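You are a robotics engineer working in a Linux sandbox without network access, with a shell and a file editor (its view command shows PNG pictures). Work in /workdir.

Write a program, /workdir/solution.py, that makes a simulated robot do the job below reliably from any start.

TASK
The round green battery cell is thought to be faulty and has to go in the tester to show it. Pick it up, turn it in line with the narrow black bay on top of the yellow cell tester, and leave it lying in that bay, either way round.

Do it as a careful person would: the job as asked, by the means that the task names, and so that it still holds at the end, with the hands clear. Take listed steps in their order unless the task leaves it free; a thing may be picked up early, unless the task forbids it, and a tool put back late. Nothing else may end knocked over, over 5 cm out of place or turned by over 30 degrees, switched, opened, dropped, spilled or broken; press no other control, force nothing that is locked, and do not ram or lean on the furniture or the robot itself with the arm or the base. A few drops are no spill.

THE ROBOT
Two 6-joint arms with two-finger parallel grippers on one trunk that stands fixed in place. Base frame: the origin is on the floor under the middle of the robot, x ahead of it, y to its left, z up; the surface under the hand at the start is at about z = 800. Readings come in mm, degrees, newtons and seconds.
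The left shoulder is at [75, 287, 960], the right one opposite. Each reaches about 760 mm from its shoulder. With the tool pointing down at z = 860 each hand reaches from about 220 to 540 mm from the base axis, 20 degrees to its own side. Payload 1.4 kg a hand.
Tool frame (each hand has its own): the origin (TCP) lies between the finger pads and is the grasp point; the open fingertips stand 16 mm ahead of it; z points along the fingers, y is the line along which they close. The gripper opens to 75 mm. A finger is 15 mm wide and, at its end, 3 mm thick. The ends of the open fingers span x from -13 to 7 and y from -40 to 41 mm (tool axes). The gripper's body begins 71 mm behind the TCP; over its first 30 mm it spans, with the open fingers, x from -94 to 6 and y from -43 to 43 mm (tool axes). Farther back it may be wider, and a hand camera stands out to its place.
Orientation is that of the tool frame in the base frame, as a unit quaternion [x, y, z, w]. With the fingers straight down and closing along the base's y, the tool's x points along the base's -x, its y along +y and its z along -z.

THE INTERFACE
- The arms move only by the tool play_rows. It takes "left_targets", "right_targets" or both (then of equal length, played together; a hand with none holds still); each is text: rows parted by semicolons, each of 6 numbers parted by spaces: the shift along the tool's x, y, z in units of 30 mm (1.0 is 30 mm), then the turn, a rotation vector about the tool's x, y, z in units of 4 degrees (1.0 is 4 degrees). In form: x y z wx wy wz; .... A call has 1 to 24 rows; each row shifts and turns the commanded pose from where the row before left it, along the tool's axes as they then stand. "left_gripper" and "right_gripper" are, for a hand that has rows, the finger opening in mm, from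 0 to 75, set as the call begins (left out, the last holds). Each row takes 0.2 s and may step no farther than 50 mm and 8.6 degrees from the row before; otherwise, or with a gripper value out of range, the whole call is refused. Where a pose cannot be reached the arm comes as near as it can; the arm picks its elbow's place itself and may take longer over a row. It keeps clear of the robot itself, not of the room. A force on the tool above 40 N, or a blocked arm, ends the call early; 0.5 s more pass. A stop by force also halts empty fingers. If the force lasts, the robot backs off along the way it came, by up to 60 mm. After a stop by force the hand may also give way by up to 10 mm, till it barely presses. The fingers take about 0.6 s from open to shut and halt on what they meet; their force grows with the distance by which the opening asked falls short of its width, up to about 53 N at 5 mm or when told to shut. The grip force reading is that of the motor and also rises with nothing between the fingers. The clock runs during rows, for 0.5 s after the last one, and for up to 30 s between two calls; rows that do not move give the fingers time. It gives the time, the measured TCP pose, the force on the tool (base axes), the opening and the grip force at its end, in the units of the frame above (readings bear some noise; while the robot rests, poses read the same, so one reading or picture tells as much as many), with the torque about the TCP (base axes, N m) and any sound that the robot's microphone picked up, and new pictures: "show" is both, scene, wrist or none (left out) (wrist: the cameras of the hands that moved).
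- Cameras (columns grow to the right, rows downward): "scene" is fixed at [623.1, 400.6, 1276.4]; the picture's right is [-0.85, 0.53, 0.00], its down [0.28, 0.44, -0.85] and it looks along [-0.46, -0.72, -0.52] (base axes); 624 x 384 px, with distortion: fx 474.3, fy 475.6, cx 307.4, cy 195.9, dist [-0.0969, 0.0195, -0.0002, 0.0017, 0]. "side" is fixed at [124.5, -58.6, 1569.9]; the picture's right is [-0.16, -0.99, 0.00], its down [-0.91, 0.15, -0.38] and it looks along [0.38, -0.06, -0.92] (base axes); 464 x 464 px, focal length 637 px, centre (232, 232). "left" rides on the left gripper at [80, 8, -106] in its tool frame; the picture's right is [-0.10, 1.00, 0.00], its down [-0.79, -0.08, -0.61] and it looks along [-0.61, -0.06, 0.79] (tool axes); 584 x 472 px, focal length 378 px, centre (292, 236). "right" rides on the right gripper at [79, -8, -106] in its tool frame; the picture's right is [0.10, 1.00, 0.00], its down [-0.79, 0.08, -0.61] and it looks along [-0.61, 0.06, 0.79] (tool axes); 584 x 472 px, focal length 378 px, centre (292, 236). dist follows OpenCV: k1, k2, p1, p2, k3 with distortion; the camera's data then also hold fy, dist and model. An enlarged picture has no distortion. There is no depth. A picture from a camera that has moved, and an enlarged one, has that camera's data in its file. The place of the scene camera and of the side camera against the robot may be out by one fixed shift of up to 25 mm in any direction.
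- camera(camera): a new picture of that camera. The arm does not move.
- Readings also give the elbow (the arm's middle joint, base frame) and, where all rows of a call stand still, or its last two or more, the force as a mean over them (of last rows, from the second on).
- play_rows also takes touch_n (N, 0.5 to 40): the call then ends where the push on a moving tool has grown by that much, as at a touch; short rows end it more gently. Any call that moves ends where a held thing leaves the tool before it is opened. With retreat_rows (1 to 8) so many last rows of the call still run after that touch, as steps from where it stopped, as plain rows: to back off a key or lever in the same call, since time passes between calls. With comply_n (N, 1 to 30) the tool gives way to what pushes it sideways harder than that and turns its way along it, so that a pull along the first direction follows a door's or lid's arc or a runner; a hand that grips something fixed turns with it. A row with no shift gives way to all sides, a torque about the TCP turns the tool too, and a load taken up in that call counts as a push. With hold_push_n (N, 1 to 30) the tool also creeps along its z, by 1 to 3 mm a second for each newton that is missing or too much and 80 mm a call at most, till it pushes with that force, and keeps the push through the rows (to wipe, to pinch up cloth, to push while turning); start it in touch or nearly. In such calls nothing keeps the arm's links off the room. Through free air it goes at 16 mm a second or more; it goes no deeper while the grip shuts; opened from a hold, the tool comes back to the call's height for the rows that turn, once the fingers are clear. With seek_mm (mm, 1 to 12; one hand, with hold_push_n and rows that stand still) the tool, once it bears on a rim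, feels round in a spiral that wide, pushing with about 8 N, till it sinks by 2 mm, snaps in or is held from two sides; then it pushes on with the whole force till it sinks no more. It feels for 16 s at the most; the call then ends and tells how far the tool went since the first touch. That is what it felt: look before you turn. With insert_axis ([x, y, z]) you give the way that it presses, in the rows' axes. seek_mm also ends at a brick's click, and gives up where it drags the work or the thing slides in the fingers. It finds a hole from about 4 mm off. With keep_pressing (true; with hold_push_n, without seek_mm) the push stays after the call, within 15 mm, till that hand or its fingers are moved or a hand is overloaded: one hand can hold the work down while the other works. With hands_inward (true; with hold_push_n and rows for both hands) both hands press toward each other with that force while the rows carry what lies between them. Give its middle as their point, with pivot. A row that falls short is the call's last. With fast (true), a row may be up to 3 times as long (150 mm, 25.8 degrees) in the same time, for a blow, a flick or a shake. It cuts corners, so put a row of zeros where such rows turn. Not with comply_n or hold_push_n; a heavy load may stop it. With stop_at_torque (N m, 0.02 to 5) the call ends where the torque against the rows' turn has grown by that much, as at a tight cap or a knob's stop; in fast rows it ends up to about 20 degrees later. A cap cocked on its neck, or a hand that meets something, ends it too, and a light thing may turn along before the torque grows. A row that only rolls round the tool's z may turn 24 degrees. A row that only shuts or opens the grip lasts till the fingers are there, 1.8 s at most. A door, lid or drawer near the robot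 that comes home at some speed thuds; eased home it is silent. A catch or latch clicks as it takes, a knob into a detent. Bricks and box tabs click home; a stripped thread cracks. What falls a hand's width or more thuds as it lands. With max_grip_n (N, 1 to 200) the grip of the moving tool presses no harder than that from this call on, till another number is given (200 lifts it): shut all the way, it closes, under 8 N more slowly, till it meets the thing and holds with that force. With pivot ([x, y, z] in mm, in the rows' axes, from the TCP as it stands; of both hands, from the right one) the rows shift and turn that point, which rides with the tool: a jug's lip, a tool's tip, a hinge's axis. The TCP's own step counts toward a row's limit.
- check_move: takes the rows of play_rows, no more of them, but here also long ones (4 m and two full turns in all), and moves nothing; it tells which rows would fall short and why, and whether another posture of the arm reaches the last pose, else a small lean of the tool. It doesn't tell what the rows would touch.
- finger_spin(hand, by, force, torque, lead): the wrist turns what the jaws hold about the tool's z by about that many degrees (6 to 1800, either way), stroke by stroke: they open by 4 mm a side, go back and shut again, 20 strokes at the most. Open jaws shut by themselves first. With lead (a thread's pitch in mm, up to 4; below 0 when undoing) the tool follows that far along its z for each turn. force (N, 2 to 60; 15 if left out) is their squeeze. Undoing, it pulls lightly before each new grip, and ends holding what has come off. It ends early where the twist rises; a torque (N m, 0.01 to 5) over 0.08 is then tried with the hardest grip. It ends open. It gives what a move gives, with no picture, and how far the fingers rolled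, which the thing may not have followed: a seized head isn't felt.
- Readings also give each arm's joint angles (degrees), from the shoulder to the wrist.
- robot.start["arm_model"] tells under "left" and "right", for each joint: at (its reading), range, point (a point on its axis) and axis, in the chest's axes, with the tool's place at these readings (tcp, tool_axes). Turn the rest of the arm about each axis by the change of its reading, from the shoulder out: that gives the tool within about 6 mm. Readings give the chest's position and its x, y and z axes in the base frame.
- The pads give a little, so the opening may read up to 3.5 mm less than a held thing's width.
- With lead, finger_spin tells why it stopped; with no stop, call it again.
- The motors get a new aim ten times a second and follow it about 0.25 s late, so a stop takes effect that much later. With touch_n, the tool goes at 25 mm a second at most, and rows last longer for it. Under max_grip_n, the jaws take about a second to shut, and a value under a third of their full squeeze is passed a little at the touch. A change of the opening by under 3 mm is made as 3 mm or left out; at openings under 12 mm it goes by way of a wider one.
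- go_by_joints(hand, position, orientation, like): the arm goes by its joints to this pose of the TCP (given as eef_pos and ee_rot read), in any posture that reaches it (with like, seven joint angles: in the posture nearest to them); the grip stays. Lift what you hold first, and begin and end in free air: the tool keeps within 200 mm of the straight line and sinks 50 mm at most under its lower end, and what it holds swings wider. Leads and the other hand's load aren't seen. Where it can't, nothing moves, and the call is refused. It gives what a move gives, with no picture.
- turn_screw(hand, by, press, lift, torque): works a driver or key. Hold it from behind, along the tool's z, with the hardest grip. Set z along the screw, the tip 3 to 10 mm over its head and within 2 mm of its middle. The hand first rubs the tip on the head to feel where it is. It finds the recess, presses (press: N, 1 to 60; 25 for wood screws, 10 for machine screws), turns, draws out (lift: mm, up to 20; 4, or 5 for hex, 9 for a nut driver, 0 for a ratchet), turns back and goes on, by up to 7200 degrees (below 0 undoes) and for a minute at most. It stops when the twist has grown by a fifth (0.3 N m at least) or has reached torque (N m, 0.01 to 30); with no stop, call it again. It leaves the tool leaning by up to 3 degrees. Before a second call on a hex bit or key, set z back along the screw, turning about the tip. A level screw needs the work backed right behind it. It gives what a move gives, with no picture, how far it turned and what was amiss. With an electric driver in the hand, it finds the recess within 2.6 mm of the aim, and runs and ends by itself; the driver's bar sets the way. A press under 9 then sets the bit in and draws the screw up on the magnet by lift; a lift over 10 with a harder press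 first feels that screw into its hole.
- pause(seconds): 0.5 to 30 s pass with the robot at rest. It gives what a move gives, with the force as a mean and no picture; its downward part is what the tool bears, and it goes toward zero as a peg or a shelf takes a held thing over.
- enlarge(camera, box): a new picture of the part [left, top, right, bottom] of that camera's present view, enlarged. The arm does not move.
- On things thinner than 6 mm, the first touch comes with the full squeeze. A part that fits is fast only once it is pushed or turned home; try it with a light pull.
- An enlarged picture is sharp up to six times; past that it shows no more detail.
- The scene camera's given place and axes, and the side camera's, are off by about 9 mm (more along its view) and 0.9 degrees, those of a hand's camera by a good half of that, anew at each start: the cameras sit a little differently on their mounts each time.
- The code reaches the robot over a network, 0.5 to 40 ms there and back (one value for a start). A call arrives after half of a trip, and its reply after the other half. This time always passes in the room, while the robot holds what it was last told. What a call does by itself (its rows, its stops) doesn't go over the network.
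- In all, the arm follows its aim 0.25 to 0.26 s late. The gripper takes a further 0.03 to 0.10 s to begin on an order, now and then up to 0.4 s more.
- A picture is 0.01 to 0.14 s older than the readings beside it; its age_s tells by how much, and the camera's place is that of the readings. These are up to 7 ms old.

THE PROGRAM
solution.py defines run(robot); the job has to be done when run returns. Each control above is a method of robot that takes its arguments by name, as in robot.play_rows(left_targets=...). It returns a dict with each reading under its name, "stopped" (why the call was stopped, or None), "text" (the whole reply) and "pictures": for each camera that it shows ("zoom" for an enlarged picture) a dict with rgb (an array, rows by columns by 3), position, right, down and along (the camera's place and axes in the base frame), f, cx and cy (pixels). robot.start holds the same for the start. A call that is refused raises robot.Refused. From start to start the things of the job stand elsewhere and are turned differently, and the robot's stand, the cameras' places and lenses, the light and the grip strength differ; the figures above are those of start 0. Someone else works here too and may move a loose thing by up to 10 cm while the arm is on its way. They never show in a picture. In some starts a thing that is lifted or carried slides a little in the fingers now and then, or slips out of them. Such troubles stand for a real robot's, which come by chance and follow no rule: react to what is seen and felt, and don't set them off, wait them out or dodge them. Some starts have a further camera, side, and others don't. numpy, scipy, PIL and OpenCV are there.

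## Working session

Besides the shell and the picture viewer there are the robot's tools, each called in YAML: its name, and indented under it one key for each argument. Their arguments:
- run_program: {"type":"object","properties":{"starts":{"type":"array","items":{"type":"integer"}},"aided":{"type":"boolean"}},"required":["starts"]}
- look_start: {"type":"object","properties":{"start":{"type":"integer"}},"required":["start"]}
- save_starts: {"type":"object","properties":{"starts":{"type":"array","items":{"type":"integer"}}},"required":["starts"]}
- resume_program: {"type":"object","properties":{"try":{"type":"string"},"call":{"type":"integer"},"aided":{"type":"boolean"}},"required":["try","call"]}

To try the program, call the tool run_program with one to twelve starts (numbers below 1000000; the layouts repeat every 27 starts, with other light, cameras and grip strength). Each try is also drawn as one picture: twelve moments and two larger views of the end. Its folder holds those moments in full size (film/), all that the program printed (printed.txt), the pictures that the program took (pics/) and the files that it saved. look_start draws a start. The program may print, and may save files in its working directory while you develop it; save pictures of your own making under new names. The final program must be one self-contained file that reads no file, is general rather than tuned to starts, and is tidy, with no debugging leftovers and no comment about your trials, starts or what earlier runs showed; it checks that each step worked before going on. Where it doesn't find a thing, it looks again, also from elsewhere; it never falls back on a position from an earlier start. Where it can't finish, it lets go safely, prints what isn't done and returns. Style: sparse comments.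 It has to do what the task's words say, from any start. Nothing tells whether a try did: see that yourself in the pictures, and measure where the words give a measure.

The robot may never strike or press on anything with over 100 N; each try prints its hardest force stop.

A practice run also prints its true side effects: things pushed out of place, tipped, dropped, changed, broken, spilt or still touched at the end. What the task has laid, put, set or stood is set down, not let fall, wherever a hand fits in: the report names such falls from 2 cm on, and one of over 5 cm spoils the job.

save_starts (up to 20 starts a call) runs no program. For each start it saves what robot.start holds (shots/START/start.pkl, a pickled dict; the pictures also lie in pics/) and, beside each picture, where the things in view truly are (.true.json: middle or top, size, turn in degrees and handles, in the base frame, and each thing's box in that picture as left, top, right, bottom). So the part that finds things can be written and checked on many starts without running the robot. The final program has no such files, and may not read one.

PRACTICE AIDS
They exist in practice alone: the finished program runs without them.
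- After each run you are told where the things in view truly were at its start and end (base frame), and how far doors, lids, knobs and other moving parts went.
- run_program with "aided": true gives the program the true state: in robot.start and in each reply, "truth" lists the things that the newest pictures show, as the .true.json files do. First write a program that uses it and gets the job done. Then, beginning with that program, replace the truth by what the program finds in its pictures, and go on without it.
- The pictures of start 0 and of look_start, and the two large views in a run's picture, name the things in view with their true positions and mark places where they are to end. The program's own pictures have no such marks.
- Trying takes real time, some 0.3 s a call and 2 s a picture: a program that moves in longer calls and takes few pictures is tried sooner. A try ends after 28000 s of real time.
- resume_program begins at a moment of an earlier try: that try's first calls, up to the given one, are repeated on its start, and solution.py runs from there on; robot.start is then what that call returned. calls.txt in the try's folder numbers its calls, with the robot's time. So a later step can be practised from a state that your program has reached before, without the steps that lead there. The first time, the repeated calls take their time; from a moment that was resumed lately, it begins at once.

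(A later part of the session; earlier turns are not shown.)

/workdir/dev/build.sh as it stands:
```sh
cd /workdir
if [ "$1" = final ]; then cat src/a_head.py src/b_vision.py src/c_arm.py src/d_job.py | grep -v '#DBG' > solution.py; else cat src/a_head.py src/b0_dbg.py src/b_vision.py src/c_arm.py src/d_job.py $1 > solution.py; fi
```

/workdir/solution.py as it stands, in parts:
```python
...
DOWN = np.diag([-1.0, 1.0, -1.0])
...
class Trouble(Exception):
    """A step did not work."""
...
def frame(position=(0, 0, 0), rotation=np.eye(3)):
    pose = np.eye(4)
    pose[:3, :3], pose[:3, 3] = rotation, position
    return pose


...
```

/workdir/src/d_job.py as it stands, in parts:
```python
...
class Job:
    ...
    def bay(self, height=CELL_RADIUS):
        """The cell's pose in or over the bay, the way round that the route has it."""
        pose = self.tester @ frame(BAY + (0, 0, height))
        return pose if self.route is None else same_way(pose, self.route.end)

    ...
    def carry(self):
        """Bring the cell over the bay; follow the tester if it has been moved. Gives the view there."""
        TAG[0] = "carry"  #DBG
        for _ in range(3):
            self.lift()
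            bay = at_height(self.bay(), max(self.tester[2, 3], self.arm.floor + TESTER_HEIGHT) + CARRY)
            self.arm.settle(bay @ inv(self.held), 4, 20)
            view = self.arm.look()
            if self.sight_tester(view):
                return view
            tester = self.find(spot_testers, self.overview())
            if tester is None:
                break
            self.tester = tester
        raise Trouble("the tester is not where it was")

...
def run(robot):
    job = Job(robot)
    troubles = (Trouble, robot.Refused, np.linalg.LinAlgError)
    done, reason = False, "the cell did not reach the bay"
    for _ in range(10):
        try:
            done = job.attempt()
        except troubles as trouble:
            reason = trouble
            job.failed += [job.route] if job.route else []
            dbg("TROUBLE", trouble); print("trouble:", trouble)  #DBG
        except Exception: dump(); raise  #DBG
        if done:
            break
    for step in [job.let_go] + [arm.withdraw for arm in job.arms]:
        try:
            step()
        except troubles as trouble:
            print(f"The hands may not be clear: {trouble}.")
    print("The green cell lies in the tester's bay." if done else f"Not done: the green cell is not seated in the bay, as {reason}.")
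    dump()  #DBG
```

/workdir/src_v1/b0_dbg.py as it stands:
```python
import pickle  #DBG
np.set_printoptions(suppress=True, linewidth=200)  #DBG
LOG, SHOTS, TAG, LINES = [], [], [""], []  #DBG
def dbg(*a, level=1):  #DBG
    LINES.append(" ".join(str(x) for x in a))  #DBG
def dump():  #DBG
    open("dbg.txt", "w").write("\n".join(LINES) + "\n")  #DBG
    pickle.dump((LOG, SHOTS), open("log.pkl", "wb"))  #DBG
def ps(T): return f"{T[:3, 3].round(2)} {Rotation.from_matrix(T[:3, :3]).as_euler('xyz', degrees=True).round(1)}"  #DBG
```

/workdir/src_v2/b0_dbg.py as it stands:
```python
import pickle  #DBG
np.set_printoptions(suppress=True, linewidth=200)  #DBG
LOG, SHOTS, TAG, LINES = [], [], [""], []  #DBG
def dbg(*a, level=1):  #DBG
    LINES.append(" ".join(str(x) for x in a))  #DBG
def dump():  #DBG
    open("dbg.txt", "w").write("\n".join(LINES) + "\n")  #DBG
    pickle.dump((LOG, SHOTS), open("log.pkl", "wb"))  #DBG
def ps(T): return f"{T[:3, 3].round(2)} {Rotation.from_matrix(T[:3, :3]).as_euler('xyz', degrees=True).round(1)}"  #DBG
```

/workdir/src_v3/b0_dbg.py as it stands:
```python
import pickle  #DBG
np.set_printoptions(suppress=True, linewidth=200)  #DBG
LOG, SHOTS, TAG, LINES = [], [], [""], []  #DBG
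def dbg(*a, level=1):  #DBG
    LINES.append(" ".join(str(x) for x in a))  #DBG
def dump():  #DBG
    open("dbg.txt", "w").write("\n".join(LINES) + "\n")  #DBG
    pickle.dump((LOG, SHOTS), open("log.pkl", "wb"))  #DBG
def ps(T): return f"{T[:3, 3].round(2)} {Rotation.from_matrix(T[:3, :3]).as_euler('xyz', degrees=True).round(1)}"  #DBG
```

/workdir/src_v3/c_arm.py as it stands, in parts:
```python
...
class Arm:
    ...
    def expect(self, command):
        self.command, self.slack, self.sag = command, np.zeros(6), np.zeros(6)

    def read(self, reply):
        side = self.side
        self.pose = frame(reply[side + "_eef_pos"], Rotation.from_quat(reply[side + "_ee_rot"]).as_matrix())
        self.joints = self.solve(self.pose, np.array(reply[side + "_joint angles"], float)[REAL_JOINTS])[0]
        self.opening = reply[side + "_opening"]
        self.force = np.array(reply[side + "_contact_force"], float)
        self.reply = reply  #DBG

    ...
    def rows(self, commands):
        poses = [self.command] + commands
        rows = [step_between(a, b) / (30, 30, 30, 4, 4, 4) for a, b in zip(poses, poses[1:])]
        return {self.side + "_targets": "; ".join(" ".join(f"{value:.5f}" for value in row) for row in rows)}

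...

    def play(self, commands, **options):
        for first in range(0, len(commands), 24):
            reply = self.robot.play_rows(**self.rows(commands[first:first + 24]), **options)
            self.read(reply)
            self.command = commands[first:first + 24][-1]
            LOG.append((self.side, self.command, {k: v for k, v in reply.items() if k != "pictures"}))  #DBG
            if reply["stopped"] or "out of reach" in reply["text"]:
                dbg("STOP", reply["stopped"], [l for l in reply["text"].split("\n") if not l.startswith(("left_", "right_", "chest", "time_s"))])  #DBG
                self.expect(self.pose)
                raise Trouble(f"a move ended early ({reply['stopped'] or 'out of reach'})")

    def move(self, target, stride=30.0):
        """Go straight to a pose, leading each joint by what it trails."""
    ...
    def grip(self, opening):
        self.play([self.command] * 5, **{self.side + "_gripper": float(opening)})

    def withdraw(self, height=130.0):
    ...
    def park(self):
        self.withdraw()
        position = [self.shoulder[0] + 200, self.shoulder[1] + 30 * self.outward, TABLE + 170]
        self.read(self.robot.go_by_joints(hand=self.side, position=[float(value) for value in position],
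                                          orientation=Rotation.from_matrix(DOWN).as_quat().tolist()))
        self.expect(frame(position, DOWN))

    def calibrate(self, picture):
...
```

```bash
cd /workdir && python - <<'E'
def edit(p,pairs):
    s=open(p).read()
    for a,b in pairs:
        assert s.count(a)==1,a
        s=s.replace(a,b)
    open(p,'w').write(s)
edit('src/d_job.py',[('''    print("The green cell lies in the tester's bay." if done else f"Not done: the green cell is not seated in the bay, as {reason}.")
''','''    if done:
        print("The green cell lies in the tester's bay.")
    else:
        print(f"Not done: the green cell is not seated in the tester's bay ({reason}).")
'''),('''"the cell did not reach the bay"''','''"it was only brought nearer"''')])
edit('src/c_arm.py',[('''        self.play([self.command] * 5, **{self.side + "_gripper": float(opening)})
''','''        for _ in range(3):
            self.play([self.command] * 5, **{self.side + "_gripper": float(opening)})
            dbg("   grip", opening, self.opening)  #DBG
            if self.opening > opening - 4:
                return
        raise Trouble("the fingers do not open")
'''),('''        self.read(self.robot.go_by_joints(hand=self.side, position=[float(value) for value in position],
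                                          orientation=Rotation.from_matrix(DOWN).as_quat().tolist()))
        self.expect(frame(position, DOWN))
''','''        reply = self.robot.go_by_joints(hand=self.side, position=[float(value) for value in position],
                                        orientation=Rotation.from_matrix(DOWN).as_quat().tolist())
        self.take(reply, frame(position, DOWN))
        self.expect(self.command)
'''),('''    def play(self, commands, **options):
        for first in range(0, len(commands), 24):
            reply = self.robot.play_rows(**self.rows(commands[first:first + 24]), **options)
            self.read(reply)
            self.command = commands[first:first + 24][-1]
            LOG.append((self.side, self.command, {k: v for k, v in reply.items() if k != "pictures"}))  #DBG
            if reply["stopped"] or "out of reach" in reply["text"]:
                dbg("STOP", reply["stopped"], [l for l in reply["text"].split("\\n") if not l.startswith(("left_", "right_", "chest", "time_s"))])  #DBG
                self.expect(self.pose)
                raise Trouble(f"a move ended early ({reply['stopped'] or 'out of reach'})")
''','''    def take(self, reply, command):
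        """Read the reply to a move, and check that the move ran to its end."""
        self.read(reply)
        self.command = command
        LOG.append((self.side, self.command, {k: v for k, v in reply.items() if k != "pictures"}))  #DBG
        if reply["stopped"] or "out of reach" in reply["text"]:
            dbg("STOP", reply["stopped"], [l for l in reply["text"].split("\\n") if not l.startswith(("left_", "right_", "chest", "time_s"))])  #DBG
            self.expect(self.pose)
            raise Trouble(f"a move ended early: {reply['stopped'] or 'out of reach'}")

    def play(self, commands, **options):
        for first in range(0, len(commands), 24):
            batch = commands[first:first + 24]
            self.take(self.robot.play_rows(**self.rows(batch), **options), batch[-1])
''')])
E
sh dev/build.sh final; python - <<'E'
import ast,re,collections
src=open('/workdir/solution.py').read(); t=ast.parse(src)
defs=set()
for n in ast.walk(t):
    if isinstance(n,(ast.FunctionDef,ast.ClassDef)): defs.add(n.name)
    if isinstance(n,ast.Name) and isinstance(n.ctx,ast.Store): defs.add(n.id)
    if isinstance(n,ast.Attribute) and isinstance(n.ctx,ast.Store): defs.add(n.attr)
    if isinstance(n,ast.alias): defs.add(n.asname or n.name)
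loads=collections.Counter(n.id if isinstance(n,ast.Name) else n.attr for n in ast.walk(t) if isinstance(n,(ast.Name,ast.Attribute)) and isinstance(n.ctx,ast.Load))
print('never loaded:',[d for d in defs if not loads[d]])
for f in ast.walk(t):
    if isinstance(f,ast.FunctionDef):
        st={n.id for n in ast.walk(f) if isinstance(n,ast.Name) and isinstance(n.ctx,ast.Store)}|{a.arg for a in f.args.args}
        ld={n.id for n in ast.walk(f) if isinstance(n,ast.Name) and isinstance(n.ctx,ast.Load)}
        if st-ld-{'_','self'}: print(f.name,st-ld-{'_','self'})
print(len(src.split('\n')),max(map(len,src.split('\n'))), re.findall(r'\n{4,}',src))
E
sh dev/build.sh
```

```text
never loaded: ['_', 'run', '__init__']
1157 119 []
```

run_program:
  starts: [145,156,174]

```text
start 145: the program ran to its end; ended at 160 s after 158 calls; force stops 0; side effects: none; picture: runs/030_start145/film.png
truly, at the start (base frame, mm): rechargeable cell middle [607.0, 9.0, 807.0], turned 64.0 degrees; tester bay top [638.0, 134.0, 822.0], turned 0.0 degrees; parts scale tare button middle [539.0, 255.0, 819.0], slid to -0.0 (shut 0.0, open 2.0); rechargeable cell middle [518.0, -100.0, 807.0], turned -90.0 degrees; tester spring contact middle [613.0, 134.0, 829.0], slid to -0.0 (shut 0.0, open 4.0); parts scale middle [625.0, 310.0, 809.0], turned -90.0 degrees; cell tester middle [638.0, 110.0, 817.0], turned 0.0 degrees; direction pad middle [577.0, -98.0, 806.0], turned -90.0 degrees; compartment divider middle [589.0, -143.0, 821.0], turned -90.0 degrees; load test button middle [665.0, 90.0, 825.0], slid to -0.0 (shut 0.0, open 3.0); direction pad middle [594.0, -124.0, 806.0], turned -65.0 degrees; flex film bag middle [609.0, -168.0, 841.0], its own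 corners [[584.0, -131.0, 842.0], [588.0, -208.0, 837.0], [627.0, -198.0, 842.0], [636.0, -134.0, 841.0]], 100% lying open; flex film bag middle [616.0, -177.0, 840.0], its own corners [[581.0, -126.0, 841.0], [584.0, -223.0, 835.0], [648.0, -226.0, 841.0], [652.0, -133.0, 837.0]], 100% lying open; parts dish middle [610.0, 510.0, 821.0], turned -90.0 degrees; compartment divider middle [589.0, -259.0, 821.0], turned -90.0 degrees; organiser lid middle [637.0, -203.0, 849.0], turned to -0.0 degrees (shut 0.0, open 185.0)
truly, at the end (base frame, mm): rechargeable cell middle [639.0, 134.0, 829.0], turned 0.0 degrees; tester bay top [638.0, 134.0, 822.0], turned 0.0 degrees; tester spring contact middle [612.0, 134.0, 829.0], slid to 1.4 (shut 0.0, open 4.0); cell tester middle [638.0, 110.0, 817.0], turned 0.0 degrees; load test button middle [665.0, 90.0, 825.0], slid to -0.0 (shut 0.0, open 3.0); parts scale tare button middle [539.0, 255.0, 819.0], slid to -0.0 (shut 0.0, open 2.0); parts scale middle [625.0, 310.0, 809.0], turned -90.0 degrees; direction pad middle [577.0, -98.0, 806.0], turned -90.0 degrees; rechargeable cell middle [518.0, -100.0, 807.0], turned -90.0 degrees; charge button middle [828.0, 190.0, 827.0], slid to -0.0 (shut 0.0, open 3.0); rechargeable cell middle [764.0, -40.0, 807.0], turned -63.0 degrees; direction pad middle [594.0, -124.0, 806.0], turned -65.0 degrees; compartment divider middle [589.0, -143.0, 821.0], turned -90.0 degrees; cell charger middle [850.0, 220.0, 818.0], turned -90.0 degrees; battery pack middle [652.0, -140.0, 805.0], turned -89.0 degrees; flex film bag middle [609.0, -168.0, 841.0], its own corners [[584.0, -131.0, 842.0], [588.0, -208.0, 837.0], [627.0, -198.0, 842.0], [636.0, -134.0, 841.0]], 100% lying open
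truly, parts that move: parts scale tare button slides from 0 (shut) to 2 (open) mm: -0 at the start, -0 to -0 on the way, -0 at the end; tester spring contact slides from 0 (shut) to 4 (open) mm: -0 at the start, -0 to 1.4 on the way, 1.4 at the end; load test button slides from 0 (shut) to 3 (open) mm: -0 at the start, -0 to -0 on the way, -0 at the end; organiser lid turns from 0 (shut) to 185 (open) degrees: -0 at the start, -0 to -0 on the way, -0 at the end; organiser latch turns from 0 (shut) to 80 (open) degrees: -0 at the start, -0 to -0 on the way, -0 at the end; charge button slides from 0 (shut) to 3 (open) mm: -0 at the start, -0 to -0 on the way, -0 at the end; charger spring contact slides from 0 (shut) to 4 (open) mm: -0 at the start, -0 to -0 on the way, -0 at the end
The green cell lies in the tester's bay.

start 156: the program ran to its end; ended at 76 s after 84 calls; force stops 0; side effects: none; picture: runs/030_start156/film.png
truly, at the start (base frame, mm): rechargeable cell middle [212.0, 39.0, 807.0], turned 81.0 degrees; tester bay top [418.0, 84.0, 822.0], turned 0.0 degrees; tester spring contact middle [393.0, 84.0, 829.0], slid to -0.0 (shut 0.0, open 4.0); rechargeable cell middle [298.0, -150.0, 807.0], turned -90.0 degrees; parts scale tare button middle [489.0, 205.0, 819.0], slid to -0.0 (shut 0.0, open 2.0); cell tester middle [418.0, 60.0, 817.0], turned 0.0 degrees; load test button middle [445.0, 40.0, 825.0], slid to -0.0 (shut 0.0, open 3.0); parts scale middle [575.0, 260.0, 809.0], turned -90.0 degrees; direction pad middle [527.0, -148.0, 806.0], turned -90.0 degrees; compartment divider middle [539.0, -193.0, 821.0], turned -90.0 degrees; direction pad middle [544.0, -174.0, 806.0], turned -65.0 degrees; flex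 film bag middle [559.0, -218.0, 841.0], its own corners [[534.0, -181.0, 842.0], [538.0, -258.0, 837.0], [577.0, -248.0, 842.0], [586.0, -184.0, 841.0]], 100% lying open; flex film bag middle [566.0, -227.0, 840.0], its own corners [[531.0, -176.0, 841.0], [534.0, -273.0, 835.0], [598.0, -276.0, 841.0], [602.0, -183.0, 837.0]], 100% lying open; parts dish middle [560.0, 460.0, 821.0], turned -90.0 degrees; battery cover middle [584.0, -201.0, 805.0], turned -91.0 degrees; organiser lid middle [587.0, -253.0, 849.0], turned to -0.0 degrees (shut 0.0, open 185.0)
truly, at the end (base frame, mm): rechargeable cell middle [418.0, 83.0, 829.0], turned -180.0 degrees; tester bay top [417.0, 84.0, 822.0], turned 0.0 degrees; tester spring contact middle [391.0, 84.0, 829.0], slid to 1.4 (shut 0.0, open 4.0); load test button middle [445.0, 40.0, 825.0], slid to -0.0 (shut 0.0, open 3.0); cell tester middle [418.0, 60.0, 817.0], turned 0.0 degrees; parts scale tare button middle [489.0, 205.0, 819.0], slid to -0.0 (shut 0.0, open 2.0); rechargeable cell middle [298.0, -150.0, 807.0], turned -90.0 degrees; parts scale middle [575.0, 260.0, 809.0], turned -90.0 degrees; direction pad middle [527.0, -148.0, 806.0], turned -90.0 degrees; compartment divider middle [539.0, -309.0, 821.0], turned -90.0 degrees; large two-key contact pad middle [533.0, -338.0, 806.0], turned -90.0 degrees; compartment divider middle [539.0, -193.0, 821.0], turned -90.0 degrees; wide four-key contact pad middle [545.0, -340.0, 803.0], turned -90.0 degrees; diamond four-key contact pad middle [551.0, -347.0, 805.0], turned -90.0 degrees; flex film bag middle [566.0, -227.0, 840.0], its own corners [[531.0, -176.0, 841.0], [534.0, -273.0, 835.0], [598.0, -276.0, 841.0], [602.0, -183.0, 837.0]], 100% lying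 open; battery pack middle [602.0, -190.0, 805.0], turned -89.0 degrees
truly, parts that move: tester spring contact slides from 0 (shut) to 4 (open) mm: -0 at the start, -0 to 1.5 on the way, 1.4 at the end; parts scale tare button slides from 0 (shut) to 2 (open) mm: -0 at the start, -0 to -0 on the way, -0 at the end; load test button slides from 0 (shut) to 3 (open) mm: -0 at the start, -0 to -0 on the way, -0 at the end; organiser lid turns from 0 (shut) to 185 (open) degrees: -0 at the start, -0 to -0 on the way, -0 at the end
The green cell lies in the tester's bay.

start 174: the program ran to its end; ended at 65 s after 62 calls; force stops 0; side effects: none; picture: runs/030_start174/film.png
truly, at the start (base frame, mm): rechargeable cell middle [281.0, 74.0, 807.0], turned 108.0 degrees; tester bay top [381.0, 84.0, 822.0], turned 0.0 degrees; tester spring contact middle [356.0, 84.0, 829.0], slid to -0.0 (shut 0.0, open 4.0); rechargeable cell middle [261.0, -150.0, 807.0], turned -90.0 degrees; parts scale tare button middle [489.0, 205.0, 819.0], slid to -0.0 (shut 0.0, open 2.0); cell tester middle [381.0, 60.0, 817.0], turned 0.0 degrees; load test button middle [408.0, 40.0, 825.0], slid to -0.0 (shut 0.0, open 3.0); parts scale middle [575.0, 260.0, 809.0], turned -90.0 degrees; direction pad middle [527.0, -148.0, 806.0], turned -90.0 degrees; direction pad middle [544.0, -174.0, 806.0], turned -65.0 degrees; flex film bag middle [559.0, -218.0, 841.0], its own corners [[534.0, -181.0, 842.0], [538.0, -258.0, 837.0], [577.0, -248.0, 842.0], [586.0, -184.0, 841.0]], 100% lying open; parts dish middle [560.0, 460.0, 821.0], turned -90.0 degrees; battery cover middle [584.0, -201.0, 805.0], turned -91.0 degrees; organiser lid middle [587.0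, -253.0, 849.0], turned to -0.0 degrees (shut 0.0, open 185.0); compartment divider middle [539.0, -309.0, 821.0], turned -90.0 degrees; battery pack middle [602.0, -190.0, 805.0], turned -89.0 degrees
truly, at the end (base frame, mm): rechargeable cell middle [382.0, 84.0, 829.0], turned 180.0 degrees; tester bay top [381.0, 84.0, 822.0], turned 0.0 degrees; tester spring contact middle [354.0, 84.0, 829.0], slid to 1.4 (shut 0.0, open 4.0); load test button middle [408.0, 40.0, 825.0], slid to -0.0 (shut 0.0, open 3.0); cell tester middle [381.0, 60.0, 817.0], turned 0.0 degrees; rechargeable cell middle [261.0, -150.0, 807.0], turned -90.0 degrees; parts scale middle [575.0, 260.0, 809.0], turned -90.0 degrees; direction pad middle [527.0, -148.0, 806.0], turned -90.0 degrees; compartment divider middle [539.0, -309.0, 821.0], turned -90.0 degrees; large two-key contact pad middle [533.0, -338.0, 806.0], turned -90.0 degrees; direction pad middle [544.0, -174.0, 806.0], turned -65.0 degrees; wide four-key contact pad middle [545.0, -340.0, 803.0], turned -90.0 degrees; diamond four-key contact pad middle [551.0, -347.0, 805.0], turned -90.0 degrees; round four-way contact pad middle [548.0, -293.0, 803.0], turned -90.0 degrees; compartment divider middle [539.0, -193.0, 821.0], turned -90.0 degrees; flex film bag middle [559.0, -218.0, 841.0], its own corners [[534.0, -181.0, 842.0], [538.0, -258.0, 837.0], [577.0, -248.0, 842.0], [586.0, -184.0, 841.0]], 100% lying open
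truly, parts that move: tester spring contact slides from 0 (shut) to 4 (open) mm: -0 at the start, -0 to 1.4 on the way, 1.4 at the end; parts scale tare button slides from 0 (shut) to 2 (open) mm: -0 at the start, -0 to -0 on the way, -0 at the end; load test button slides from 0 (shut) to 3 (open) mm: -0 at the start, -0 to -0 on the way, -0 at the end; organiser lid turns from 0 (shut) to 185 (open) degrees: -0 at the start, -0 to -0 on the way, -0 at the end; controller direction pad slides from 0 (shut) to 2 (open) mm: -0 at the start, -0 to -0 on the way, -0 at the end
The green cell lies in the tester's bay.
```

```bash
cd /workdir && python dev/sum.py 030 | cut -c1-200; grep -h '   grip' runs/030*/dbg.txt | sort | uniq -c; sh dev/build.sh final; cp -r src src_v4; python -c "import ast;ast.parse(open('solution.py').read())"; grep -c DBG solution.py; md5sum solution.py; python -c "
for s in [135,136,137,138,139,140,141,142,143,144,172,146]: print(s,s%27,end='; ')"
```

```text
start145 Tl(40,0,E) Tl(35,0,) > 40,0, dcell 17 picks 7 line 3 slide [0.1 0.2 0.1] Tmin 0.95 tilt 3.7 Cmin 0.70 plus 1.23 end [-0.11, 0.0, 6.6] tips 3 presses 3
start156 Tl(10,-10,) > 0,0, dcell 10 picks 3 line 3 slide [0.2 0.1 0.7] Tmin 0.89 tilt 2.6 Cmin 0.75 plus -1.16 end [0.96, -0.97, 6.04] tips 1 presses 2
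start174 Tl(0,0,) > 0,0, dcell 6 picks 3 line 2 slide [0. 0. 0.] Tmin 0.95 tilt 0.4 Cmin 0.71 plus -1.2 end [0.66, 0.22, 6.47] tips 1 presses 2
      3    grip 0 0.0
      1    grip 0 12.5
      2    grip 0 12.6
      1    grip 0 49.0
      1    grip 22.0 22.3
      1    grip 22.0 22.6
      1    grip 22.0 22.8
      1    grip 27.0 26.6
      1    grip 27.0 26.7
      2    grip 27.0 26.9
      5    grip 27.0 27.0
      2    grip 27.0 27.3
      2    grip 68.0 68.0
      1    grip 75.0 74.8
      4    grip 75.0 74.9
      1    grip 75.0 75.1
0
6314b840e8f047fa52601d90695512a8  solution.py
135 0; 136 1; 137 2; 138 3; 139 4; 140 5; 141 6; 142 7; 143 8; 144 9; 172 10; 146 11; 
```

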